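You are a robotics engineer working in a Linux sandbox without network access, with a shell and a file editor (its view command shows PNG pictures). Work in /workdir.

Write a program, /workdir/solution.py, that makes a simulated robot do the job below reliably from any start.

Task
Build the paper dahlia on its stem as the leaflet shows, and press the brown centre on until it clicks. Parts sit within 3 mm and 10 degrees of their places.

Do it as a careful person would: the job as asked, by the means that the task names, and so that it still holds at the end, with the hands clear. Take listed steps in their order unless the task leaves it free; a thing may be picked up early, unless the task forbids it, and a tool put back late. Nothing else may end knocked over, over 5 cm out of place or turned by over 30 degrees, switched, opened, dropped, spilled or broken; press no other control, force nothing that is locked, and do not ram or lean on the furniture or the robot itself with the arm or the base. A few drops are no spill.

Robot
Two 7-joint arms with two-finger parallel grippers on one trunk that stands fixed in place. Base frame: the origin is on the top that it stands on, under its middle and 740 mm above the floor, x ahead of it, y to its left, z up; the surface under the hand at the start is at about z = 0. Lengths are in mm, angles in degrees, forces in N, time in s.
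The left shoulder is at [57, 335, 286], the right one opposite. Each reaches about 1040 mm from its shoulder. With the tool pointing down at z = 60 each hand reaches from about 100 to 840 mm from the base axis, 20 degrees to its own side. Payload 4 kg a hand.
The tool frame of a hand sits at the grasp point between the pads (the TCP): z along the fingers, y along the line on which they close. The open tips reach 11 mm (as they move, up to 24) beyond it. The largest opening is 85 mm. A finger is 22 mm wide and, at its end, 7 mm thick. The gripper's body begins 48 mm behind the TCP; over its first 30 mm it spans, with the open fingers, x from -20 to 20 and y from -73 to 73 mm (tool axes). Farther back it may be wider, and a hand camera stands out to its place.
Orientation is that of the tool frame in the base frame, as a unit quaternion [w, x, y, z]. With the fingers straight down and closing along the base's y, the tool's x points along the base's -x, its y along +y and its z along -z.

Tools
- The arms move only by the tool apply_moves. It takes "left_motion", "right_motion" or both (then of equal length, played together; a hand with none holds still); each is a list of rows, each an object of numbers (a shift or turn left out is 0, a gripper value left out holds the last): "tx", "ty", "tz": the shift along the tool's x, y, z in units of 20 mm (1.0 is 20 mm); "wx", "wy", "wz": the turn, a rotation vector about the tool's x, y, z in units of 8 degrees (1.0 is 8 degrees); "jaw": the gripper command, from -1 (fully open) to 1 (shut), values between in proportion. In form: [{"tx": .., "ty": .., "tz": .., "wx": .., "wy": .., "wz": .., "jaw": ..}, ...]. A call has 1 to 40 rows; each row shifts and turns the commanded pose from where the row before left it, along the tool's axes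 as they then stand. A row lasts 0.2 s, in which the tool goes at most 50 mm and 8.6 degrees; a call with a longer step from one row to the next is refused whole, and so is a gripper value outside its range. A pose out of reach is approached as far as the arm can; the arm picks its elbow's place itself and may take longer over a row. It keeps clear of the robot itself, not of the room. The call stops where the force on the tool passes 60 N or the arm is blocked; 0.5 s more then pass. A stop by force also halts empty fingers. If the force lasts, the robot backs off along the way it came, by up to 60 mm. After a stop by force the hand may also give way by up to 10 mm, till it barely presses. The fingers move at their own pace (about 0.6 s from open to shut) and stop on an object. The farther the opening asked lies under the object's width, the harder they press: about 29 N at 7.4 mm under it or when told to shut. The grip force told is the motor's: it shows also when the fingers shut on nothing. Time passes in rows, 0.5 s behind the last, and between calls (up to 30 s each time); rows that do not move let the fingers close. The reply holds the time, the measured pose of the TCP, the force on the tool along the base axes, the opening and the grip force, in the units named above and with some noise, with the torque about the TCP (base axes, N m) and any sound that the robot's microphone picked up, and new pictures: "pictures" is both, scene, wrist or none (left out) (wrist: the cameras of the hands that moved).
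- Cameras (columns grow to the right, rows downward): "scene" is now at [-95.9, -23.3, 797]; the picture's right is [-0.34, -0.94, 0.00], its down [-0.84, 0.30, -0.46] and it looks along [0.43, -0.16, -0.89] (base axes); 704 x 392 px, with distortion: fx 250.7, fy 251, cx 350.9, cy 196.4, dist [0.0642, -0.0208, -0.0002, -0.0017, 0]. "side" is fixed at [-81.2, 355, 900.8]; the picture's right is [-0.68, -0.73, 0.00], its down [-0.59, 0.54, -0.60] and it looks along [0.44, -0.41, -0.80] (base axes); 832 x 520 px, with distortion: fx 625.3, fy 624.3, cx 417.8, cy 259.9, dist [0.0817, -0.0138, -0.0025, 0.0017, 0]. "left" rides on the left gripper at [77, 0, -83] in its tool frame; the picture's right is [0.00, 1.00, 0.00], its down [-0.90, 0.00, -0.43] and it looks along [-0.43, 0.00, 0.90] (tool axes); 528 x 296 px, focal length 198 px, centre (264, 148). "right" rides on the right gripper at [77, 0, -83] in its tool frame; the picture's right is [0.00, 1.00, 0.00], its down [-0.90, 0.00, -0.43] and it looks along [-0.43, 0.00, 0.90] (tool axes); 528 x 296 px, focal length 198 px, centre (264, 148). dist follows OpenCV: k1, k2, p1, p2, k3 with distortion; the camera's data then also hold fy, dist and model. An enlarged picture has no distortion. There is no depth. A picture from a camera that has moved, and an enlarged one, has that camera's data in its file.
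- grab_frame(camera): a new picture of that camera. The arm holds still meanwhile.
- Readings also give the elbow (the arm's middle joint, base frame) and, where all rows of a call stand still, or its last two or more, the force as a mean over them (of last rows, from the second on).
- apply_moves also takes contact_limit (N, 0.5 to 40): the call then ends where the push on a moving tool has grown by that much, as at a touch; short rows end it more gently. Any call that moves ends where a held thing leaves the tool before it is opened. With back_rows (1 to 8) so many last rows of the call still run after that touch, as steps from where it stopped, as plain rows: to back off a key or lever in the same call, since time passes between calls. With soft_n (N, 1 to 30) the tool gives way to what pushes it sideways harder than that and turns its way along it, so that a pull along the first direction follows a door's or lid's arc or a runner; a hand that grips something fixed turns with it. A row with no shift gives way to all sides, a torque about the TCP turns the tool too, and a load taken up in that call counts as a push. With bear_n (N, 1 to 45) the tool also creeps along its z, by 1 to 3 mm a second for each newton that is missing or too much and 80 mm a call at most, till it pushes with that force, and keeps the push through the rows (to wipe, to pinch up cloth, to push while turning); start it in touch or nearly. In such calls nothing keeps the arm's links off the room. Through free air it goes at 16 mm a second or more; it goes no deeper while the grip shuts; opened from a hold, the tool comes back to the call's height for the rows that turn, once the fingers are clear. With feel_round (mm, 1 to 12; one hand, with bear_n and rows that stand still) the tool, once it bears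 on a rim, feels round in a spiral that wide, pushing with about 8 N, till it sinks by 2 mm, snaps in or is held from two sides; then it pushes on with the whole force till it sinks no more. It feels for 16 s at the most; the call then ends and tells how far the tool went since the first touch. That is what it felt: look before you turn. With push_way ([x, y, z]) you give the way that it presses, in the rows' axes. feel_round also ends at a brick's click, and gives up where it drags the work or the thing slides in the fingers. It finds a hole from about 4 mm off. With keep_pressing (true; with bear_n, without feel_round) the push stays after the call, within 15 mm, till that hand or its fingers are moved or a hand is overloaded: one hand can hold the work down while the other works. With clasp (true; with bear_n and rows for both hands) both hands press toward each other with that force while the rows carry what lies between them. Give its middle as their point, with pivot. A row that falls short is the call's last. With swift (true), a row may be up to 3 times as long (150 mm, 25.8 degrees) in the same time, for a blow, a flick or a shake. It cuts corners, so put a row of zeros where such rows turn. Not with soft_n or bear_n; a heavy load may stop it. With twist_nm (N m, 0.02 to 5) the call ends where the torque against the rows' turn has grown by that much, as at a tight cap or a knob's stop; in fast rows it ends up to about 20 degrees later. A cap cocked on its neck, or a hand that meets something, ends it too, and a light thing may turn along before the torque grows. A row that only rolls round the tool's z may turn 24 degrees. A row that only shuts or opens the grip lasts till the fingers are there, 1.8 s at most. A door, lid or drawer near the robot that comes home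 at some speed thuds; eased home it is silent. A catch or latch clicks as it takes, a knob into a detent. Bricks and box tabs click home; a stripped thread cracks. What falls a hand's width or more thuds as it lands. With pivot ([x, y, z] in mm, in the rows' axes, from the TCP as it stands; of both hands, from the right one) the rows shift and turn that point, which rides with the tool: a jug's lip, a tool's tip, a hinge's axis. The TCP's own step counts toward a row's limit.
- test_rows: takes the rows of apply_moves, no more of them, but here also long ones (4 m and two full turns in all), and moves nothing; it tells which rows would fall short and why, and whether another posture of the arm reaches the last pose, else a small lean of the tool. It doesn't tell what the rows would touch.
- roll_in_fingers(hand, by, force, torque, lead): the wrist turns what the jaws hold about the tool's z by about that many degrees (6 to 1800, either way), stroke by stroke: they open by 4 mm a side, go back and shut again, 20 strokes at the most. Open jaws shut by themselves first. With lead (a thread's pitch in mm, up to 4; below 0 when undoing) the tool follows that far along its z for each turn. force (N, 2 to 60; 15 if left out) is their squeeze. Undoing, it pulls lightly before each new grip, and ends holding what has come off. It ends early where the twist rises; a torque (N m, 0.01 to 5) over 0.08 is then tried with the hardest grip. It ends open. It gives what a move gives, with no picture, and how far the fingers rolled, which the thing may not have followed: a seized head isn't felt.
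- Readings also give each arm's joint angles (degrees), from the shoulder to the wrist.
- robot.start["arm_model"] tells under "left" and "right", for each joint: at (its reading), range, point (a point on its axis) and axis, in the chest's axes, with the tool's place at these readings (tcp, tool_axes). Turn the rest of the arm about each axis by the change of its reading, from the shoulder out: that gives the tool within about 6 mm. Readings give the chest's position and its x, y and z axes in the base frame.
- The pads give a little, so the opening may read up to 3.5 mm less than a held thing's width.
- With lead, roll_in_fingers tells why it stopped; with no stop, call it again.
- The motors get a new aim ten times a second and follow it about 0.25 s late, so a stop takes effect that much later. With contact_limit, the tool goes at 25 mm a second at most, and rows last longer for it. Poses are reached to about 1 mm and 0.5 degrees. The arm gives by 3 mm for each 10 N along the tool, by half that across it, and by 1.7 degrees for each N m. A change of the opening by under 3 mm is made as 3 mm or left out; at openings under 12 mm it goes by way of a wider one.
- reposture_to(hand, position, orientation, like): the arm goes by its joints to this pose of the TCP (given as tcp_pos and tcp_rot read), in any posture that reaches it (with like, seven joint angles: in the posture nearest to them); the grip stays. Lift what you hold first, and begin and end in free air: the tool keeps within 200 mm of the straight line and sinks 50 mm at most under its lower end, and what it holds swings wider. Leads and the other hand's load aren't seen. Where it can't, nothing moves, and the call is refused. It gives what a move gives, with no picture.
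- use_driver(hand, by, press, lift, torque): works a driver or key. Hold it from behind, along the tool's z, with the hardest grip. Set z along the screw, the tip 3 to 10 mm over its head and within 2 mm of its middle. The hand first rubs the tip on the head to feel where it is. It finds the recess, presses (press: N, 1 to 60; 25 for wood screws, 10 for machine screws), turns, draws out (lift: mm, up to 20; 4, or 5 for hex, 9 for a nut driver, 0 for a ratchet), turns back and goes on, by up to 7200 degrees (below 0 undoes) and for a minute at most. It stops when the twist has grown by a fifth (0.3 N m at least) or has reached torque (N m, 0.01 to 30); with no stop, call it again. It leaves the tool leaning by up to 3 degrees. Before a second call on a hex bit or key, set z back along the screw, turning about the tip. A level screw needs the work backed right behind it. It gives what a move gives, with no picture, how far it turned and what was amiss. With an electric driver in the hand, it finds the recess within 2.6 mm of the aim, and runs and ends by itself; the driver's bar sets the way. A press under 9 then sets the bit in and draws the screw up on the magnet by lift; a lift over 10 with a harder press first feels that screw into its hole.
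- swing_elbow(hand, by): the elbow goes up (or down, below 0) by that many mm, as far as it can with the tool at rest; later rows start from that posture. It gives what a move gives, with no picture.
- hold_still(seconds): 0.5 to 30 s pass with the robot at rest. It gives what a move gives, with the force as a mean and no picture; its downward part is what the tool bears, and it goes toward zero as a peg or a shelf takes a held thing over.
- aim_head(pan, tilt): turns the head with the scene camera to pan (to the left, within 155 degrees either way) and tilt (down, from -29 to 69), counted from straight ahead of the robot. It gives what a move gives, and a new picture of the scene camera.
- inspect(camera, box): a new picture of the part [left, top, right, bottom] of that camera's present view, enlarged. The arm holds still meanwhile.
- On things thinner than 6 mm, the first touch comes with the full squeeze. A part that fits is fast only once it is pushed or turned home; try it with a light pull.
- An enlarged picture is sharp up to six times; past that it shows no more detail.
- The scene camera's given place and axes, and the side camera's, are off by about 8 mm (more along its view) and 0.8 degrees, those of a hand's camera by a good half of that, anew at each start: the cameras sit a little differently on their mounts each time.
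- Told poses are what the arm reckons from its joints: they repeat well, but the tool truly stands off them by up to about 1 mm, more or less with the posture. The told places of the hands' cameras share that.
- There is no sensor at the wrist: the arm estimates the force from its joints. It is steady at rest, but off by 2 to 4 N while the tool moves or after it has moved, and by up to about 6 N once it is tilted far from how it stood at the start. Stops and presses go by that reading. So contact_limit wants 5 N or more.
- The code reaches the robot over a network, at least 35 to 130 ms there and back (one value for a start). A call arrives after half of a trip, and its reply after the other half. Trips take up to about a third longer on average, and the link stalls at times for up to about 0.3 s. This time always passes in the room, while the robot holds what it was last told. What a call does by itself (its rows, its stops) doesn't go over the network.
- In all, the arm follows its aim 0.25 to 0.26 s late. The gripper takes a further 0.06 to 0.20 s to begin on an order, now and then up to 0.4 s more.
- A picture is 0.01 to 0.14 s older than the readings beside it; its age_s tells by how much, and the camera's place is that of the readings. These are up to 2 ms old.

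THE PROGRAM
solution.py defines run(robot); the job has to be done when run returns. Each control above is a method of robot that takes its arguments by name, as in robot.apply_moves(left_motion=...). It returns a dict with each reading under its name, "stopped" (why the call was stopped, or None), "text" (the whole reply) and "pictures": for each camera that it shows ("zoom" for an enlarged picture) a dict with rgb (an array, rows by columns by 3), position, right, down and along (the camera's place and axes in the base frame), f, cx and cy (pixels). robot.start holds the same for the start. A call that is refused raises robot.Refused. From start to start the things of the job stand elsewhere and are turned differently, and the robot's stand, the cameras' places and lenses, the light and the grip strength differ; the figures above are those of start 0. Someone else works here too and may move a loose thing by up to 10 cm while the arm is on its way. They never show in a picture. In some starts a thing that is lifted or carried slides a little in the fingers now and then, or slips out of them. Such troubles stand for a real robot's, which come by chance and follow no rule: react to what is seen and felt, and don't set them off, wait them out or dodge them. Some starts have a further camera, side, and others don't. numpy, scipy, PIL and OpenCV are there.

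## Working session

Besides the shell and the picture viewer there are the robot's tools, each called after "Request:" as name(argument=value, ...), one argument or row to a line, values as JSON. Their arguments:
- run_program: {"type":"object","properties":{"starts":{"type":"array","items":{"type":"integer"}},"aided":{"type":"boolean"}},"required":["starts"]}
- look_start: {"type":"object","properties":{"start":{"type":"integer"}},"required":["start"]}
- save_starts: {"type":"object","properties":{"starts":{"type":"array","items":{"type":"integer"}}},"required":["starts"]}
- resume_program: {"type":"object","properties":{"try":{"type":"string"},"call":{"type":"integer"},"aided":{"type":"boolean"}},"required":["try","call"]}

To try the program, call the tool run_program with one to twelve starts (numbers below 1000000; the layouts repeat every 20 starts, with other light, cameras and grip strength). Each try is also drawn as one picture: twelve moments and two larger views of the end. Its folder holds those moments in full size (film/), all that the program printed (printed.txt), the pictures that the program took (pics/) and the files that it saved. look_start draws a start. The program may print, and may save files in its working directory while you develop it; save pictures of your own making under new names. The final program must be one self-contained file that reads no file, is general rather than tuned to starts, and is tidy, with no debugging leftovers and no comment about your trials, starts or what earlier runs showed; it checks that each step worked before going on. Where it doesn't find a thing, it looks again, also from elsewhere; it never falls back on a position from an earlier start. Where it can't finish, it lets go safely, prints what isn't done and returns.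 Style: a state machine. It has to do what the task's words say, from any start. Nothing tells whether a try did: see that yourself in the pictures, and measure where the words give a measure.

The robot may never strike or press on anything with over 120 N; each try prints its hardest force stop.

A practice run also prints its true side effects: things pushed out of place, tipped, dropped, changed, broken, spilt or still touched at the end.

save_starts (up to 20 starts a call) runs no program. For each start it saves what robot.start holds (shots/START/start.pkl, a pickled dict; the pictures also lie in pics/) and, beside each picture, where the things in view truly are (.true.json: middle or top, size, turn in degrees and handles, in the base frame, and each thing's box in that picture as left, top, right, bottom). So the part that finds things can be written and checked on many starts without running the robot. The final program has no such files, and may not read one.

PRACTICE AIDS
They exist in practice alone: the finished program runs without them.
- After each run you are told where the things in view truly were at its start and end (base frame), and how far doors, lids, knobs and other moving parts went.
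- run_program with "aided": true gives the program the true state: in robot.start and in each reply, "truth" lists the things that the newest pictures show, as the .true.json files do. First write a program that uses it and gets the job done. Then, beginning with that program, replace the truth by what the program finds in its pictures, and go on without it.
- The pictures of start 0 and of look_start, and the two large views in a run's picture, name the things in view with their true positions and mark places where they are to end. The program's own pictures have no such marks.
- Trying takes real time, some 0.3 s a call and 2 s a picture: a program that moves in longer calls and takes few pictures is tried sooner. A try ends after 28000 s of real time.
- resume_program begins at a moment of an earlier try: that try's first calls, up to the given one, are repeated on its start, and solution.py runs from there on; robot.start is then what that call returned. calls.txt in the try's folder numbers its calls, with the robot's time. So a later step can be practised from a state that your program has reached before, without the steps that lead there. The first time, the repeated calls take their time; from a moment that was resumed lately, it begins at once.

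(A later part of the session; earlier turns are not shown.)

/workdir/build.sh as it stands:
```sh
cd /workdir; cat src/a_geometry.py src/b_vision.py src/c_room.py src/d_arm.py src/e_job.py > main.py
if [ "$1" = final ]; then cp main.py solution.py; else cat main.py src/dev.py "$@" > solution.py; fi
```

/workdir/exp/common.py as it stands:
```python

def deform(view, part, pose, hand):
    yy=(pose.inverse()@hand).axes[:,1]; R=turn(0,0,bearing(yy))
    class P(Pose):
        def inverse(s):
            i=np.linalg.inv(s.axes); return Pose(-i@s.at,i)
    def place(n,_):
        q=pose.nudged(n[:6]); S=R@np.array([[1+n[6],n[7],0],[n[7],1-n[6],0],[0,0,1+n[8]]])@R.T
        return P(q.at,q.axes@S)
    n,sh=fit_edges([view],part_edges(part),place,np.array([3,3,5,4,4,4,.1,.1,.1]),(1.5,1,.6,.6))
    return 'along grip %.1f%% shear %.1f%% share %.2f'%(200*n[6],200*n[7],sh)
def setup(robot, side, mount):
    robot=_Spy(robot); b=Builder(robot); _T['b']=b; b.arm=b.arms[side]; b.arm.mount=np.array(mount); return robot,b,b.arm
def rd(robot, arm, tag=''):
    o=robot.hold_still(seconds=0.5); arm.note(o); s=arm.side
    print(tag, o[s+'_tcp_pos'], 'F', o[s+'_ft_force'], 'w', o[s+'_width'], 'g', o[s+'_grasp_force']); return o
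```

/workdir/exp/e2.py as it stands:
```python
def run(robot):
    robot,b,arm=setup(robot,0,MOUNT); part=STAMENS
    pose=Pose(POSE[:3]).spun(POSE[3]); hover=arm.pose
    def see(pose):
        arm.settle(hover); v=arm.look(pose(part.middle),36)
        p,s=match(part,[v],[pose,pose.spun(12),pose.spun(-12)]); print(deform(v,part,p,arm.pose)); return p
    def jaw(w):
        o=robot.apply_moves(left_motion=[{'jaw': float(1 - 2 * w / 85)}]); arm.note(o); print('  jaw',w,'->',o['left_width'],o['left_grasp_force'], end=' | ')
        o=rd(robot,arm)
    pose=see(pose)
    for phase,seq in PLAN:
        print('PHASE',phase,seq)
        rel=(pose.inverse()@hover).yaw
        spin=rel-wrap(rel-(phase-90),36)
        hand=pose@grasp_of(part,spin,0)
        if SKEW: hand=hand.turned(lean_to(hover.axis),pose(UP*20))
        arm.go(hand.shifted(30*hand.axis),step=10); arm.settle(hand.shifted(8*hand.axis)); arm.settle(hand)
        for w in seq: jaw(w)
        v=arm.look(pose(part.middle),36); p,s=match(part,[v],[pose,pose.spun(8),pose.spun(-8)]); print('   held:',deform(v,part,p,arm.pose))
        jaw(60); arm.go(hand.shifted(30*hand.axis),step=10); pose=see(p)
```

```bash
cd /workdir && cut -c1-170 runs/014_start26/printed.txt
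```

```text
   d001 0.93 at[ 240.6 -314.3    8.5] lean[0.  0.3] yaw -59.6   TRUE c[240.0, -317.0, 21.0] yaw -132.0 tilt 0 z[9.0, 33.0]
along grip -0.2% shear 0.0% share 0.93
PHASE 0 (51, 47)
  jaw 51 -> 51.3 0.1 |  [240.9, -314.5, 41.9] F [0.2, 0.6, 0.7] w 51.3 g 0.0
     #15 t=478.3 apply_moves stopped=stopped in row 1 (left hand): the held thing left the tool heard=None [240.9, -313.6, 40.9] [0.5, 0.7, 0.5] w 48.4 []
  jaw 47 -> 48.4 2.2 |  [240.9, -313.6, 40.9] F [0.5, 0.7, 0.6] w 48.4 g 1.9
   d002 0.94 at[ 240.4 -313.6    8.6] lean[ 0.  -0.4] yaw -59.7   TRUE c[240.0, -317.0, 22.0] yaw -132.0 tilt 1 z[9.0, 34.0]
   held: along grip -0.6% shear -0.0% share 0.94
  jaw 60 -> 60.0 0.0 |  [240.9, -313.6, 40.8] F [0.4, 0.7, 0.5] w 60.0 g 0.1
   d003 0.92 at[ 239.9 -314.3    8.4] lean[0.  0.2] yaw -59.6   TRUE c[240.0, -317.0, 21.0] yaw -132.0 tilt 0 z[9.0, 33.0]
along grip -0.2% shear 0.1% share 0.91
PHASE 18 (51, 47)
  jaw 51 -> 50.8 0.1 |  [240.4, -314.4, 41.9] F [-0.8, 0.7, 1.2] w 50.8 g 0.1
  jaw 47 -> 46.7 0.0 |  [240.4, -314.4, 41.9] F [-0.7, 0.7, 1.1] w 46.7 g 0.1
   d004 0.94 at[ 240.1 -314.2    8.6] lean[-0.1  0. ] yaw -59.7   TRUE c[240.0, -317.0, 21.0] yaw -132.0 tilt 0 z[9.0, 33.0]
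   held: along grip -0.6% shear -0.0% share 0.95
  jaw 60 -> 60.0 0.0 |  [240.4, -314.4, 41.9] F [-0.7, 0.7, 1.1] w 60.0 g 0.1
   d005 0.92 at[ 240.2 -314.3    8.5] lean[-0.   0.2] yaw -59.6   TRUE c[240.0, -317.0, 21.0] yaw -132.0 tilt 0 z[9.0, 33.0]
along grip -0.2% shear 0.1% share 0.93
PHASE 9 (51, 47)
  jaw 51 -> 50.8 0.0 |  [240.8, -314.3, 41.9] F [1.0, 0.1, 0.3] w 50.8 g 0.2
  jaw 47 -> 48.1 1.3 |  [240.8, -314.3, 42.0] F [1.3, 0.2, 0.8] w 48.1 g 1.7
   d006 0.94 at[ 240.4 -314.     8.3] lean[ 0.  -0.5] yaw -60.0   TRUE c[240.0, -317.0, 21.0] yaw -132.0 tilt 1 z[9.0, 33.0]
   held: along grip -0.7% shear -0.1% share 0.95
  jaw 60 -> 60.3 0.0 |  [240.8, -314.3, 42.0] F [1.3, 0.3, 0.5] w 60.3 g 0.1
   d007 0.93 at[ 240.5 -314.3    8.3] lean[-0.   0.2] yaw -59.9   TRUE c[240.0, -317.0, 21.0] yaw -132.0 tilt 0 z[9.0, 33.0]
along grip -0.1% shear -0.0% share 0.93
PHASE 0 (50, 46)
  jaw 50 -> 50.5 0.0 |  [240.2, -314.2, 41.7] F [0.2, 0.7, 1.0] w 50.5 g 0.0
  jaw 46 -> 48.4 5.9 |  [240.2, -314.3, 41.9] F [0.1, 0.7, 1.3] w 48.4 g 5.9
   d008 0.95 at[ 239.2 -312.6    7.6] lean[1.2 1.5] yaw -60.1   TRUE c[239.0, -316.0, 21.0] yaw -132.0 tilt 2 z[8.0, 34.0]
   held: along grip -1.3% shear 0.0% share 0.95
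  jaw 60 -> 60.3 0.0 |  [240.2, -314.2, 41.9] F [0.1, 0.6, 1.0] w 60.3 g 0.0
   d009 0.92 at[ 238.8 -313.5    8.3] lean[0.1 0.1] yaw -59.9   TRUE c[238.0, -316.0, 21.0] yaw -132.0 tilt 0 z[9.0, 33.0]
along grip -0.2% shear 0.1% share 0.92
PHASE 18 (50, 46)
  jaw 50 -> 49.9 0.0 |  [238.8, -313.4, 41.9] F [2.2, 1.1, 1.3] w 49.9 g 0.1
  jaw 46 -> 46.4 0.0 |  [238.8, -313.4, 41.9] F [2.1, 1.1, 1.4] w 46.4 g 0.3
   d010 0.95 at[ 238.  -313.2    8.8] lean[0.  0.7] yaw -59.9   TRUE c[238.0, -316.0, 21.0] yaw -132.0 tilt 1 z[9.0, 34.0]
   held: along grip -0.8% shear -0.1% share 0.95
  jaw 60 -> 60.3 0.0 |  [238.8, -313.4, 41.9] F [2.1, 1.1, 1.4] w 60.3 g 0.1
   d011 0.93 at[ 238.1 -313.3    8.2] lean[0.1 0.2] yaw -59.9   TRUE c[238.0, -316.0, 21.0] yaw -132.0 tilt 0 z[9.0, 33.0]
along grip -0.2% shear 0.0% share 0.93
PHASE 9 (50, 46)
  jaw 50 -> 50.5 0.0 |  [238.4, -312.5, 41.8] F [1.4, 0.2, 0.3] w 50.5 g 0.1
     #137 t=588.7 apply_moves stopped=stopped in row 1 (left hand): the held thing left the tool heard=None [238.2, -312.2, 41.3] [0.5, 0.3, 1.7] w 47.3 []
  jaw 46 -> 47.3 2.1 |  [238.3, -312.4, 41.6] F [0.5, 0.3, 1.7] w 47.3 g 1.4
   d012 0.95 at[ 238.7 -313.5    9.1] lean[-1.3 -3. ] yaw -63.7   TRUE c[238.0, -316.0, 22.0] yaw -136.0 tilt 3 z[8.0, 36.0]
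   held: along grip -0.8% shear -0.0% share 0.95
  jaw 60 -> 59.7 0.1 |  [238.3, -312.3, 41.5] F [0.5, 0.4, 1.7] w 59.7 g 0.0
   d013 0.95 at[ 238.7 -313.7    8.7] lean[-0.   0.2] yaw -64.0   TRUE c[239.0, -316.0, 21.0] yaw -136.0 tilt 0 z[9.0, 33.0]
along grip -0.1% shear 0.0% share 0.96
PHASE 0 (49, 45)
  jaw 49 -> 48.7 0.1 |  [238.5, -313.7, 42.2] F [1.6, 1.7, 0.4] w 48.7 g 0.1
  jaw 45 -> 48.4 7.0 |  [238.5, -313.7, 42.5] F [0.9, 1.7, 0.9] w 48.4 g 7.2
   d014 0.94 at[ 238.7 -312.6    7.4] lean[ 0.4 -0.6] yaw -63.9   TRUE c[238.0, -316.0, 21.0] yaw -136.0 tilt 1 z[9.0, 33.0]
   held: along grip -1.0% shear 0.1% share 0.93
  jaw 60 -> 60.0 0.0 |  [238.6, -313.7, 42.5] F [0.9, 1.7, 0.2] w 60.0 g 0.2
   d015 0.93 at[ 238.  -313.5    8.4] lean[-0.1  0.1] yaw -63.9   TRUE c[238.0, -316.0, 21.0] yaw -136.0 tilt 0 z[9.0, 33.0]
along grip -0.1% shear -0.0% share 0.93
PHASE 9 (49, 45)
  jaw 49 -> 49.3 0.0 |  [238.0, -313.2, 41.5] F [2.3, -0.4, 1.0] w 49.3 g 0.0
  jaw 45 -> 47.6 3.8 |  [238.0, -313.3, 41.7] F [1.8, -0.4, 1.7] w 47.6 g 4.4
   d016 0.92 at[ 237.4 -312.5    7.8] lean[0.6 0.5] yaw -64.8   TRUE c[237.0, -316.0, 21.0] yaw -137.0 tilt 1 z[9.0, 33.0]
   held: along grip -1.1% shear 0.1% share 0.93
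  jaw 60 -> 59.7 0.1 |  [238.0, -313.2, 41.7] F [1.9, -0.4, 1.0] w 59.7 g 0.0
   d017 0.94 at[ 237.4 -313.1    8.4] lean[0.  0.1] yaw -64.8   TRUE c[237.0, -316.0, 21.0] yaw -137.0 tilt 0 z[9.0, 33.0]
along grip -0.2% shear -0.1% share 0.95
PHASE 0 (45,)
  jaw 45 -> 48.1 7.0 |  [237.6, -312.9, 42.4] F [1.6, 0.2, 0.8] w 48.1 g 7.0
   d018 0.93 at[ 236.7 -311.4    7.5] lean[1.3 0.9] yaw -64.8   TRUE c[236.0, -315.0, 21.0] yaw -137.0 tilt 1 z[9.0, 34.0]
   held: along grip -1.3% shear 0.0% share 0.95
  jaw 60 -> 60.0 0.1 |  [237.6, -312.9, 42.4] F [1.7, 0.1, 0.6] w 60.0 g 0.0
   d019 0.96 at[ 236.1 -312.4    8.3] lean[-0.   0.1] yaw -64.8   TRUE c[236.0, -315.0, 21.0] yaw -137.0 tilt 0 z[9.0, 33.0]
along grip -0.1% shear 0.0% share 0.95
PHASE 9 (45,)
  jaw 45 -> 47.6 3.9 |  [236.3, -312.7, 41.3] F [0.9, 0.8, 0.5] w 47.6 g 4.0
   d020 0.93 at[ 235.7 -311.5    7.8] lean[0.5 0.6] yaw -65.6   TRUE c[235.0, -315.0, 21.0] yaw -138.0 tilt 1 z[9.0, 34.0]
   held: along grip -1.0% shear 0.2% share 0.94
  jaw 60 -> 60.0 0.1 |  [236.3, -312.7, 41.3] F [0.9, 0.9, 0.2] w 60.0 g 0.1
   d021 0.93 at[ 235.2 -312.5    8.3] lean[-0.1  0.1] yaw -65.7   TRUE c[235.0, -315.0, 21.0] yaw -138.0 tilt 0 z[9.0, 33.0]
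along grip -0.3% shear -0.1% share 0.93
PHASE 18 (45,)
  jaw 45 -> 46.1 2.8 |  [235.0, -312.6, 42.6] F [0.1, 0.9, 4.0] w 46.1 g 3.2
   d022 0.93 at[ 234.7 -311.6    8.1] lean[0.1 0.1] yaw -65.7   TRUE c[234.0, -315.0, 21.0] yaw -138.0 tilt 0 z[9.0, 33.0]
   held: along grip -1.0% shear -0.0% share 0.94
  jaw 60 -> 60.0 0.0 |  [235.1, -312.3, 41.8] F [1.3, -0.6, 0.9] w 60.0 g 0.0
   d023 0.95 at[ 234.5 -312.1    8.2] lean[-0.   0.1] yaw -65.9   TRUE c[234.0, -315.0, 21.0] yaw -138.0 tilt 0 z[9.0, 33.0]
along grip -0.2% shear -0.1% share 0.94
PHASE 0 (49, 45, 42, 39)
  jaw 49 -> 48.7 0.0 |  [234.5, -311.8, 41.0] F [1.1, -0.1, 0.6] w 48.7 g 0.1
  jaw 45 -> 48.1 7.4 |  [234.6, -311.9, 41.3] F [1.1, -0.1, 0.5] w 48.1 g 5.9
  jaw 42 -> 47.6 15.7 |  [234.6, -311.9, 41.4] F [1.2, -0.2, 0.8] w 47.6 g 15.3
  jaw 39 -> 47.6 23.5 |  [234.6, -311.9, 41.5] F [1.1, -0.1, 0.8] w 47.6 g 23.2
   d024 0.90 at[ 233.7 -308.9    6.4] lean[3.1 2.3] yaw -65.6   TRUE c[233.0, -314.0, 22.0] yaw -138.0 tilt 3 z[8.0, 35.0]
   held: along grip -2.3% shear -0.2% share 0.95
  jaw 60 -> 60.0 0.2 |  [234.6, -311.9, 41.5] F [1.1, -0.2, 0.4] w 60.0 g 0.1
   d025 0.96 at[ 232.7 -310.8    8.2] lean[-0.   0.1] yaw -65.5   TRUE c[232.0, -313.0, 21.0] yaw -138.0 tilt 0 z[9.0, 33.0]
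along grip -0.2% shear -0.0% share 0.95
```

```bash
cd /workdir && cat > exp/m.py <<'E'
MOUNT=[-0.84, -0.77, -0.53, 0.09, -0.58, 0.12]; POSE=(228.2,-369.8,8.7,-53.5); SKEW=True
PLAN=[(0,(50,46)),(0,(49,45)),(0,(45,)),(0,(49,45,42)),(18,(50,46)),(18,(48,44)),(12,(49,45)),(-12,(49,45)),(12,(45,)),(-12,(45,)),(0,(49,45,42,39,36))]
E
sh build.sh exp/m.py exp/common.py exp/e2.py && python3 -c "import solution"
```

```text
(no output)
```

Request:
resume_program(
  try="012_start31",
  call=352,
  aided=true,
)

```text
start 31: the program ran to its end; ended at 767 s after 281 calls; force stops 0; side effects: dahlia stamens broken; picture: runs/015_start31/film.png
truly, at the start (base frame, mm): calyx middle [246.0, -233.0, 14.0], turned -11.0 degrees; largest petal ring middle [427.0, 112.0, 16.0], turned -173.0 degrees; large petal ring middle [452.0, -247.0, 20.0], turned 180.0 degrees; medium petal ring middle [235.0, 305.0, 21.0], turned 179.0 degrees; small petal ring middle [203.0, 88.0, 23.0], turned -163.0 degrees; stamen ring middle [229.0, -368.0, 21.0], turned -89.0 degrees; flower centre middle [373.0, 248.0, 23.0], turned 175.0 degrees; dahlia leaflet middle [638.0, -65.0, 133.0], turned -92.0 degrees; dahlia stem stand middle [315.0, -75.0, 86.0], turned -90.0 degrees; dahlia project board middle [360.0, -75.0, 5.0], turned -90.0 degrees
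truly, at the end (base frame, mm): calyx middle [315.0, -75.0, 99.0], turned -29.0 degrees; largest petal ring middle [314.0, -72.0, 110.0], turned 117.0 degrees; large petal ring middle [315.0, -77.0, 125.0], turned -90.0 degrees; medium petal ring middle [315.0, -74.0, 139.0], turned 151.0 degrees; small petal ring middle [315.0, -74.0, 150.0], turned -150.0 degrees; stamen ring middle [218.0, -368.0, 21.0], turned -91.0 degrees; flower centre middle [373.0, 248.0, 23.0], turned 175.0 degrees; dahlia stem stand middle [315.0, -75.0, 86.0], turned -90.0 degrees; dahlia project board middle [360.0, -75.0, 5.0], turned -90.0 degrees
3 0.2 |  [223.1, -366.6, 35.9] F [-0.3, -0.3, -0.3] w 49.3 g 0.0
  jaw 45 -> 45.1 0.0 |  [223.1, -366.6, 35.8] F [-0.3, -0.3, -0.4] w 45.1 g 0.1
   d016 0.87 at[ 222.6 -367.     5.1] lean[2.  1.4] yaw -52.7   TRUE c[224.0, -368.0, 21.0] yaw -89.0 tilt 0 z[9.0, 33.0]
   held: along grip -3.2% shear -2.2% share 0.94
  jaw 60 -> 60.5 0.1 |  [223.1, -366.6, 35.8] F [-0.2, -0.2, -0.3] w 60.5 g 0.1
   d017 0.81 at[ 222.2 -367.5    3.5] lean[1.8 1.2] yaw -53.5   TRUE c[224.0, -368.0, 21.0] yaw -89.0 tilt 0 z[9.0, 33.0]
along grip -3.7% shear -1.5% share 0.94
PHASE 12 (45,)
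  jaw 45 -> 45.1 0.0 |  [222.4, -366.7, 36.4] F [1.1, 0.7, 0.0] w 45.1 g 0.1
   d018 0.84 at[ 220.5 -366.6    5.2] lean[2.9 2.7] yaw -58.5   TRUE c[221.0, -368.0, 21.0] yaw -95.0 tilt 2 z[8.0, 34.0]
   held: along grip -3.2% shear -2.3% share 0.92
  jaw 60 -> 60.5 0.2 |  [222.4, -366.6, 36.4] F [1.1, 0.7, 0.1] w 60.5 g 0.0
   d019 0.80 at[ 219.6 -367.1    3.3] lean[1.9 0.7] yaw -59.6   TRUE c[221.0, -368.0, 21.0] yaw -95.0 tilt 0 z[9.0, 33.0]
along grip -3.8% shear -0.7% share 0.96
PHASE -12 (45,)
  jaw 45 -> 45.5 0.1 |  [219.8, -366.1, 36.5] F [-1.9, 0.3, 0.0] w 45.5 g 0.0
   d020 0.84 at[ 218.6 -366.2    5. ] lean[2.2 1.2] yaw -54.7   TRUE c[219.0, -367.0, 21.0] yaw -91.0 tilt 0 z[9.0, 33.0]
   held: along grip -3.2% shear -2.3% share 0.94
  jaw 60 -> 60.5 0.1 |  [219.8, -366.1, 36.4] F [-1.9, 0.3, 0.0] w 60.5 g 0.0
   d021 0.81 at[ 218.1 -367.     3.1] lean[1.9 1. ] yaw -55.4   TRUE c[219.0, -367.0, 21.0] yaw -91.0 tilt 0 z[9.0, 33.0]
along grip -3.7% shear -1.2% share 0.95
PHASE 0 (49, 45, 42, 39, 36)
  jaw 49 -> 49.3 0.1 |  [218.2, -367.0, 35.9] F [-0.4, 1.0, 0.6] w 49.3 g 0.1
  jaw 45 -> 46.4 2.4 |  [218.2, -367.0, 35.9] F [-0.4, 1.0, 0.5] w 46.4 g 1.6
  jaw 42 -> 46.0 13.2 |  [218.3, -367.0, 36.0] F [-0.4, 0.9, 0.6] w 46.0 g 13.0
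  jaw 39 -> 45.5 25.1 |  [218.3, -367.0, 36.1] F [-0.4, 1.0, 0.7] w 45.5 g 24.9
     #267 t=754.2 apply_moves stopped= heard=crack [218.3, -367.0, 36.4] [-0.5, 1.1, 1.1] w 44.4 []
  jaw 36 -> 44.4 34.6 |  [218.3, -367.0, 36.4] F [-0.3, 1.0, 1.1] w 44.4 g 34.5
   d022 0.62 at[ 215.5 -363.2    0.5] lean[5.  0.3] yaw -54.9   TRUE c[218.0, -368.0, 21.0] yaw -91.0 tilt 1 z[9.0, 34.0]
   held: along grip -8.8% shear 0.0% share 0.92
  jaw 60 -> 60.5 0.0 |  [218.3, -367.0, 36.4] F [-0.4, 0.9, 0.6] w 60.5 g 0.1
   d023 0.62 at[ 215.9 -365.2   -1.1] lean[5.3 1.6] yaw -55.5   TRUE c[218.0, -368.0, 21.0] yaw -91.0 tilt 0 z[9.0, 33.0]
along grip -5.7% shear -1.7% share 0.96
```

```bash
cd /workdir && grep -v "jaw 60" runs/015_start31/printed.txt | cut -c1-150
```

```text
   d001 0.96 at[ 228.3 -369.3    8.9] lean[-0. -0.] yaw -53.5   TRUE c[229.0, -368.0, 21.0] yaw -89.0 tilt 0 z[9.0, 33.0]
along grip -0.1% shear -0.1% share 0.96
PHASE 0 (50, 46)
  jaw 50 -> 50.4 0.0 |  [228.4, -367.0, 42.0] F [0.7, 1.8, 1.1] w 50.4 g 0.2
  jaw 46 -> 47.3 1.6 |  [228.5, -366.8, 42.2] F [0.7, 1.7, 1.3] w 47.5 g 3.1
   d002 0.89 at[ 227.2 -367.8    5.7] lean[1.4 0.6] yaw -53.5   TRUE c[229.0, -368.0, 21.0] yaw -89.0 tilt 0 z[9.0, 33.0]
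   held: along grip -2.6% shear 0.0% share 0.94
   d003 0.93 at[ 227.7 -368.8    6.4] lean[0.9 0.7] yaw -53.3   TRUE c[229.0, -368.0, 21.0] yaw -89.0 tilt 0 z[9.0, 33.0]
along grip -1.9% shear -0.9% share 0.94
PHASE 0 (49, 45)
  jaw 49 -> 48.8 0.0 |  [227.3, -367.8, 39.3] F [-2.8, -0.1, 0.2] w 48.8 g 0.1
  jaw 45 -> 47.3 5.5 |  [227.3, -367.9, 39.5] F [-2.8, -0.1, 1.0] w 47.3 g 5.5
   d004 0.86 at[ 226.4 -367.7    5.2] lean[1.8 0. ] yaw -53.6   TRUE c[228.0, -368.0, 21.0] yaw -89.0 tilt 1 z[9.0, 33.0]
   held: along grip -3.0% shear 0.2% share 0.94
   d005 0.92 at[ 226.7 -369.2    6.4] lean[0.9 0.6] yaw -53.5   TRUE c[228.0, -368.0, 21.0] yaw -89.0 tilt 0 z[9.0, 33.0]
along grip -2.0% shear -0.8% share 0.94
PHASE 0 (45,)
  jaw 45 -> 46.9 15.6 |  [226.9, -367.3, 39.8] F [1.6, 0.6, -0.8] w 46.4 g 3.0
   d006 0.80 at[ 225.2 -367.2    3.6] lean[2.3 0.9] yaw -53.5   TRUE c[227.0, -369.0, 21.0] yaw -89.0 tilt 0 z[9.0, 33.0]
   held: along grip -4.5% shear 0.2% share 0.93
   d007 0.81 at[ 225.7 -368.4    3.3] lean[2.  1.2] yaw -53.4   TRUE c[227.0, -369.0, 21.0] yaw -89.0 tilt 0 z[9.0, 33.0]
along grip -3.6% shear -1.6% share 0.95
PHASE 0 (49, 45, 42)
  jaw 49 -> 48.8 0.1 |  [226.6, -367.3, 36.3] F [-0.4, 0.3, 0.8] w 48.8 g 0.0
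  jaw 45 -> 46.4 3.4 |  [226.6, -367.3, 36.3] F [-0.4, 0.3, 0.9] w 46.4 g 3.3
  jaw 42 -> 45.5 15.4 |  [226.5, -367.3, 36.5] F [-0.4, 0.3, 1.4] w 45.5 g 15.1
   d008 0.70 at[ 225.3 -365.8    2.3] lean[ 3.7 -0.1] yaw -53.5   TRUE c[227.0, -369.0, 21.0] yaw -89.0 tilt 1 z[9.0, 34.0]
   held: along grip -5.6% shear 0.3% share 0.93
   d009 0.80 at[ 226.2 -368.2    3.2] lean[2.  1.3] yaw -53.3   TRUE c[227.0, -369.0, 21.0] yaw -89.0 tilt 0 z[9.0, 33.0]
along grip -3.6% shear -1.6% share 0.95
PHASE 18 (50, 46)
  jaw 50 -> 50.4 0.1 |  [226.6, -368.1, 35.5] F [-1.7, -0.4, 1.9] w 50.4 g 0.0
  jaw 46 -> 46.4 0.1 |  [226.6, -368.1, 35.5] F [-1.8, -0.4, 1.9] w 46.4 g 0.0
   d010 0.86 at[ 226.1 -367.3    4.9] lean[2.  1.6] yaw -53.1   TRUE c[227.0, -369.0, 21.0] yaw -90.0 tilt 0 z[9.0, 33.0]
   held: along grip -3.1% shear -2.2% share 0.94
   d011 0.81 at[ 225.8 -368.3    3.8] lean[1.5 1.3] yaw -53.7   TRUE c[227.0, -369.0, 21.0] yaw -90.0 tilt 0 z[9.0, 33.0]
along grip -3.7% shear -1.5% share 0.96
PHASE 18 (48, 44)
  jaw 48 -> 48.0 0.0 |  [227.0, -367.3, 36.7] F [-1.1, 0.9, -1.8] w 48.0 g 0.0
  jaw 44 -> 44.4 0.8 |  [227.0, -367.3, 36.7] F [-1.2, 0.9, -1.7] w 44.4 g 0.6
   d012 0.86 at[ 225.9 -367.4    5.2] lean[1.9 2.2] yaw -53.6   TRUE c[227.0, -368.0, 21.0] yaw -90.0 tilt 1 z[9.0, 34.0]
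   held: along grip -3.2% shear -2.3% share 0.93
   d013 0.81 at[ 225.3 -367.8    3.3] lean[1.9 1.2] yaw -54.3   TRUE c[227.0, -368.0, 21.0] yaw -90.0 tilt 0 z[9.0, 33.0]
along grip -3.8% shear -1.4% share 0.95
PHASE 12 (49, 45)
  jaw 49 -> 49.3 0.0 |  [225.5, -367.3, 36.6] F [1.8, -0.4, 0.0] w 49.3 g 0.1
  jaw 45 -> 45.1 0.0 |  [225.5, -367.3, 36.6] F [1.8, -0.4, 0.0] w 45.1 g 0.0
   d014 0.84 at[ 224.  -366.8    5.5] lean[2.9 3. ] yaw -57.5   TRUE c[225.0, -368.0, 21.0] yaw -94.0 tilt 2 z[8.0, 34.0]
   held: along grip -3.1% shear -2.5% share 0.93
   d015 0.81 at[ 223.3 -367.8    3.2] lean[2.  0.7] yaw -59.0   TRUE c[225.0, -368.0, 21.0] yaw -95.0 tilt 0 z[9.0, 33.0]
along grip -3.9% shear -0.8% share 0.97
PHASE -12 (49, 45)
  jaw 49 -> 49.3 0.2 |  [223.1, -366.6, 35.9] F [-0.3, -0.3, -0.3] w 49.3 g 0.0
  jaw 45 -> 45.1 0.0 |  [223.1, -366.6, 35.8] F [-0.3, -0.3, -0.4] w 45.1 g 0.1
   d016 0.87 at[ 222.6 -367.     5.1] lean[2.  1.4] yaw -52.7   TRUE c[224.0, -368.0, 21.0] yaw -89.0 tilt 0 z[9.0, 33.0]
   held: along grip -3.2% shear -2.2% share 0.94
   d017 0.81 at[ 222.2 -367.5    3.5] lean[1.8 1.2] yaw -53.5   TRUE c[224.0, -368.0, 21.0] yaw -89.0 tilt 0 z[9.0, 33.0]
along grip -3.7% shear -1.5% share 0.94
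PHASE 12 (45,)
  jaw 45 -> 45.1 0.0 |  [222.4, -366.7, 36.4] F [1.1, 0.7, 0.0] w 45.1 g 0.1
   d018 0.84 at[ 220.5 -366.6    5.2] lean[2.9 2.7] yaw -58.5   TRUE c[221.0, -368.0, 21.0] yaw -95.0 tilt 2 z[8.0, 34.0]
   held: along grip -3.2% shear -2.3% share 0.92
   d019 0.80 at[ 219.6 -367.1    3.3] lean[1.9 0.7] yaw -59.6   TRUE c[221.0, -368.0, 21.0] yaw -95.0 tilt 0 z[9.0, 33.0]
along grip -3.8% shear -0.7% share 0.96
PHASE -12 (45,)
  jaw 45 -> 45.5 0.1 |  [219.8, -366.1, 36.5] F [-1.9, 0.3, 0.0] w 45.5 g 0.0
   d020 0.84 at[ 218.6 -366.2    5. ] lean[2.2 1.2] yaw -54.7   TRUE c[219.0, -367.0, 21.0] yaw -91.0 tilt 0 z[9.0, 33.0]
   held: along grip -3.2% shear -2.3% share 0.94
   d021 0.81 at[ 218.1 -367.     3.1] lean[1.9 1. ] yaw -55.4   TRUE c[219.0, -367.0, 21.0] yaw -91.0 tilt 0 z[9.0, 33.0]
along grip -3.7% shear -1.2% share 0.95
PHASE 0 (49, 45, 42, 39, 36)
  jaw 49 -> 49.3 0.1 |  [218.2, -367.0, 35.9] F [-0.4, 1.0, 0.6] w 49.3 g 0.1
  jaw 45 -> 46.4 2.4 |  [218.2, -367.0, 35.9] F [-0.4, 1.0, 0.5] w 46.4 g 1.6
  jaw 42 -> 46.0 13.2 |  [218.3, -367.0, 36.0] F [-0.4, 0.9, 0.6] w 46.0 g 13.0
  jaw 39 -> 45.5 25.1 |  [218.3, -367.0, 36.1] F [-0.4, 1.0, 0.7] w 45.5 g 24.9
     #267 t=754.2 apply_moves stopped= heard=crack [218.3, -367.0, 36.4] [-0.5, 1.1, 1.1] w 44.4 []
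  jaw 36 -> 44.4 34.6 |  [218.3, -367.0, 36.4] F [-0.3, 1.0, 1.1] w 44.4 g 34.5
   d022 0.62 at[ 215.5 -363.2    0.5] lean[5.  0.3] yaw -54.9   TRUE c[218.0, -368.0, 21.0] yaw -91.0 tilt 1 z[9.0, 34.0]
   held: along grip -8.8% shear 0.0% share 0.92
   d023 0.62 at[ 215.9 -365.2   -1.1] lean[5.3 1.6] yaw -55.5   TRUE c[218.0, -368.0, 21.0] yaw -91.0 tilt 0 z[9.0, 33.0]
along grip -5.7% shear -1.7% share 0.96
```

```bash
cd /workdir && sed -i 's/hand=pose@grasp_of(part,spin,0)/hand=Pose([*pose.at[:2],POSE[2]]).spun(pose.yaw)@grasp_of(part,spin,0)/' exp/e2.py && cat > exp/m.py <<'E'
MOUNT=[-0.84, -0.77, -0.53, 0.09, -0.58, 0.12]; POSE=(228.2,-369.8,8.7,-53.5); SKEW=True
PLAN=[(0,(52,48.7)),(0,(51.5,48.2)),(0,(51.5,48.2,45)),(0,(51,47.7)),(0,(51,47.7,44.5)),(18,(49.7,46.4)),(18,(49.2,46)),(18,(49.2,46,42.8)),(18,(48.7,45.5)),(18,(48.7,45.5,42.3)),(0,(50.5,47.2)),(0,(50,46.7)),(18,(48,44.7)),(0,(49,45.7))]
E
sh build.sh exp/m.py exp/common.py exp/e2.py && python3 -c "import solution"
```

```text
(no output)
```

Request:
resume_program(
  try="012_start31",
  call=352,
  aided=true,
)

```text
start 31: the program ran to its end; ended at 854 s after 363 calls; force stops 0; side effects: none; picture: runs/016_start31/film.png
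truly, at the start (base frame, mm): calyx middle [246.0, -233.0, 14.0], turned -11.0 degrees; largest petal ring middle [427.0, 112.0, 16.0], turned -173.0 degrees; large petal ring middle [452.0, -247.0, 20.0], turned 180.0 degrees; medium petal ring middle [235.0, 305.0, 21.0], turned 179.0 degrees; small petal ring middle [203.0, 88.0, 23.0], turned -163.0 degrees; stamen ring middle [229.0, -368.0, 21.0], turned -89.0 degrees; flower centre middle [373.0, 248.0, 23.0], turned 175.0 degrees; dahlia leaflet middle [638.0, -65.0, 133.0], turned -92.0 degrees; dahlia stem stand middle [315.0, -75.0, 86.0], turned -90.0 degrees; dahlia project board middle [360.0, -75.0, 5.0], turned -90.0 degrees
truly, at the end (base frame, mm): calyx middle [315.0, -75.0, 99.0], turned -29.0 degrees; largest petal ring middle [314.0, -72.0, 110.0], turned 117.0 degrees; large petal ring middle [315.0, -77.0, 125.0], turned -90.0 degrees; medium petal ring middle [315.0, -74.0, 139.0], turned 151.0 degrees; small petal ring middle [315.0, -74.0, 150.0], turned -150.0 degrees; stamen ring middle [213.0, -371.0, 21.0], turned -88.0 degrees; flower centre middle [373.0, 248.0, 23.0], turned 175.0 degrees; dahlia stem stand middle [315.0, -75.0, 86.0], turned -90.0 degrees; dahlia project board middle [360.0, -75.0, 5.0], turned -90.0 degrees
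[ 216.2 -371.4    8.4] lean[0.  0.3] yaw -53.0   TRUE c[217.0, -370.0, 21.0] yaw -89.0 tilt 0 z[9.0, 33.0]
along grip -0.0% shear 0.0% share 0.96
PHASE 0 (50.5, 47.2)
  jaw 50.5 -> 50.8 0.0 |  [216.2, -369.2, 41.7] F [0.3, 0.5, 0.2] w 50.8 g 0.1
  jaw 47.2 -> 48.4 1.9 |  [216.3, -369.2, 41.8] F [0.3, 0.4, 0.6] w 48.4 g 1.5
   d022 0.94 at[ 215.  -371.2    8.3] lean[-0.4  1.2] yaw -53.0   TRUE c[216.0, -370.0, 21.0] yaw -89.0 tilt 1 z[9.0, 34.0]
   held: along grip -0.8% shear -0.1% share 0.94
  jaw 60 -> 60.1 0.0 |  [216.3, -369.2, 41.8] F [0.3, 0.5, 0.4] w 60.1 g 0.1
   d023 0.97 at[ 215.1 -371.6    8.6] lean[0.1 0.4] yaw -52.9   TRUE c[216.0, -370.0, 21.0] yaw -89.0 tilt 0 z[9.0, 33.0]
along grip -0.1% shear 0.1% share 0.97
PHASE 0 (50, 46.7)
  jaw 50 -> 49.9 0.0 |  [215.3, -369.4, 42.2] F [-0.9, -0.7, -0.1] w 49.9 g 0.0
  jaw 46.7 -> 53.9 0.0 |  [215.0, -369.4, 41.9] F [0.2, 1.4, 0.9] w 47.3 g 0.4
   d024 0.92 at[ 215.3 -370.1    6.4] lean[ 1.3 -2.9] yaw -52.6   TRUE c[216.0, -370.0, 22.0] yaw -89.0 tilt 3 z[8.0, 35.0]
   held: along grip -2.5% shear -0.0% share 0.93
  jaw 60 -> 60.1 0.1 |  [215.0, -369.4, 41.9] F [0.1, 1.4, 1.0] w 60.1 g 0.0
   d025 0.92 at[ 215.7 -370.9    6.1] lean[0.9 0.5] yaw -52.6   TRUE c[217.0, -370.0, 21.0] yaw -89.0 tilt 0 z[9.0, 33.0]
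along grip -2.0% shear -1.0% share 0.96
PHASE 18 (48, 44.7)
  jaw 48 -> 48.0 0.0 |  [215.6, -368.2, 41.6] F [-0.8, 1.6, 0.9] w 48.0 g 0.0
  jaw 44.7 -> 45.1 0.1 |  [215.6, -368.2, 41.6] F [-0.8, 1.6, 1.1] w 45.1 g 0.5
   d026 0.92 at[ 213.7 -370.3    7.3] lean[0.1 3.5] yaw -53.0   TRUE c[215.0, -370.0, 22.0] yaw -89.0 tilt 3 z[8.0, 35.0]
   held: along grip -1.8% shear -1.2% share 0.93
  jaw 60 -> 60.5 0.0 |  [215.6, -368.2, 41.6] F [-0.8, 1.6, 1.0] w 60.5 g 0.1
   d027 0.90 at[ 213.1 -370.7    5.9] lean[1.  0.6] yaw -53.3   TRUE c[215.0, -370.0, 21.0] yaw -89.0 tilt 0 z[9.0, 33.0]
along grip -2.1% shear -0.9% share 0.96
PHASE 0 (49, 45.7)
  jaw 49 -> 49.3 0.1 |  [212.8, -368.2, 42.3] F [0.2, 0.8, 0.6] w 49.3 g 0.0
  jaw 45.7 -> 54.3 0.0 |  [212.7, -368.0, 41.6] F [0.1, 0.7, 1.0] w 46.9 g 2.4
   d028 0.80 at[ 211.1 -369.8    4.7] lean[1.6 1.9] yaw -52.2   TRUE c[213.0, -371.0, 21.0] yaw -88.0 tilt 1 z[9.0, 34.0]
   held: along grip -3.9% shear -0.1% share 0.92
  jaw 60 -> 60.1 0.1 |  [212.7, -368.0, 41.5] F [0.1, 0.6, 1.1] w 60.1 g 0.0
   d029 0.84 at[ 211.6 -370.8    3.9] lean[1.6 0.8] yaw -52.0   TRUE c[213.0, -371.0, 21.0] yaw -88.0 tilt 0 z[9.0, 33.0]
along grip -3.2% shear -1.3% share 0.95
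```

```bash
cd /workdir && grep -v "jaw 60" runs/016_start31/printed.txt | grep -v "^   d0" | sed 's/ | .* w / | w /' | cut -c1-120
```

```text
along grip -0.2% shear -0.1% share 0.96
PHASE 0 (52, 48.7)
  jaw 52 -> 52.4 0.1 | w 52.4 g 0.0
  jaw 48.7 -> 48.8 0.1 | w 48.8 g 0.5
   held: along grip -0.6% shear -0.0% share 0.93
along grip -0.2% shear -0.1% share 0.93
PHASE 0 (51.5, 48.2)
  jaw 51.5 -> 51.7 0.0 | w 51.7 g 0.1
  jaw 48.2 -> 48.8 0.2 | w 48.8 g 0.1
   held: along grip -0.7% shear 0.0% share 0.94
along grip -0.1% shear -0.1% share 0.95
PHASE 0 (51.5, 48.2, 45)
  jaw 51.5 -> 51.7 0.1 | w 51.7 g 0.0
  jaw 48.2 -> 48.8 0.6 | w 48.8 g 0.0
  jaw 45 -> 48.0 10.0 | w 48.0 g 9.9
   held: along grip -1.6% shear 0.1% share 0.95
along grip -0.1% shear -0.0% share 0.95
PHASE 0 (51, 47.7)
  jaw 51 -> 50.8 0.1 | w 50.8 g 0.1
  jaw 47.7 -> 48.4 1.4 | w 48.4 g 1.5
   held: along grip -0.8% shear 0.0% share 0.94
along grip -0.1% shear -0.0% share 0.97
PHASE 0 (51, 47.7, 44.5)
  jaw 51 -> 51.3 0.1 | w 51.3 g 0.0
  jaw 47.7 -> 48.4 0.3 | w 48.4 g 0.8
  jaw 44.5 -> 48.0 12.5 | w 48.0 g 12.7
   held: along grip -1.8% shear 0.2% share 0.95
along grip -0.0% shear 0.0% share 0.96
PHASE 18 (49.7, 46.4)
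  jaw 49.7 -> 49.5 0.0 | w 49.5 g 0.0
  jaw 46.4 -> 46.4 0.1 | w 46.4 g 0.1
   held: along grip -0.2% shear 0.0% share 0.93
along grip -0.0% shear 0.0% share 0.96
PHASE 18 (49.2, 46)
  jaw 49.2 -> 49.5 0.1 | w 49.5 g 0.1
  jaw 46 -> 46.4 0.0 | w 46.4 g 0.0
   held: along grip -0.3% shear 0.1% share 0.92
along grip -0.1% shear -0.0% share 0.97
PHASE 18 (49.2, 46, 42.8)
  jaw 49.2 -> 49.5 0.1 | w 49.5 g 0.0
  jaw 46 -> 46.4 0.1 | w 46.4 g 0.0
  jaw 42.8 -> 45.5 12.9 | w 45.5 g 12.0
   held: along grip -1.5% shear 0.0% share 0.93
along grip -0.1% shear 0.0% share 0.96
PHASE 18 (48.7, 45.5)
  jaw 48.7 -> 48.8 0.1 | w 48.8 g 0.1
  jaw 45.5 -> 46.0 0.8 | w 46.0 g 1.4
   held: along grip -0.3% shear 0.1% share 0.94
along grip -0.1% shear 0.0% share 0.97
PHASE 18 (48.7, 45.5, 42.3)
  jaw 48.7 -> 49.3 0.0 | w 49.3 g 0.1
  jaw 45.5 -> 46.4 0.4 | w 46.4 g 0.8
  jaw 42.3 -> 45.5 12.4 | w 45.5 g 12.8
   held: along grip -1.6% shear -0.0% share 0.93
along grip -0.0% shear 0.0% share 0.96
PHASE 0 (50.5, 47.2)
  jaw 50.5 -> 50.8 0.0 | w 50.8 g 0.1
  jaw 47.2 -> 48.4 1.9 | w 48.4 g 1.5
   held: along grip -0.8% shear -0.1% share 0.94
along grip -0.1% shear 0.1% share 0.97
PHASE 0 (50, 46.7)
  jaw 50 -> 49.9 0.0 | w 49.9 g 0.0
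  jaw 46.7 -> 53.9 0.0 | w 47.3 g 0.4
   held: along grip -2.5% shear -0.0% share 0.93
along grip -2.0% shear -1.0% share 0.96
PHASE 18 (48, 44.7)
  jaw 48 -> 48.0 0.0 | w 48.0 g 0.0
  jaw 44.7 -> 45.1 0.1 | w 45.1 g 0.5
   held: along grip -1.8% shear -1.2% share 0.93
along grip -2.1% shear -0.9% share 0.96
PHASE 0 (49, 45.7)
  jaw 49 -> 49.3 0.1 | w 49.3 g 0.0
  jaw 45.7 -> 54.3 0.0 | w 46.9 g 2.4
   held: along grip -3.9% shear -0.1% share 0.92
along grip -3.2% shear -1.3% share 0.95
```

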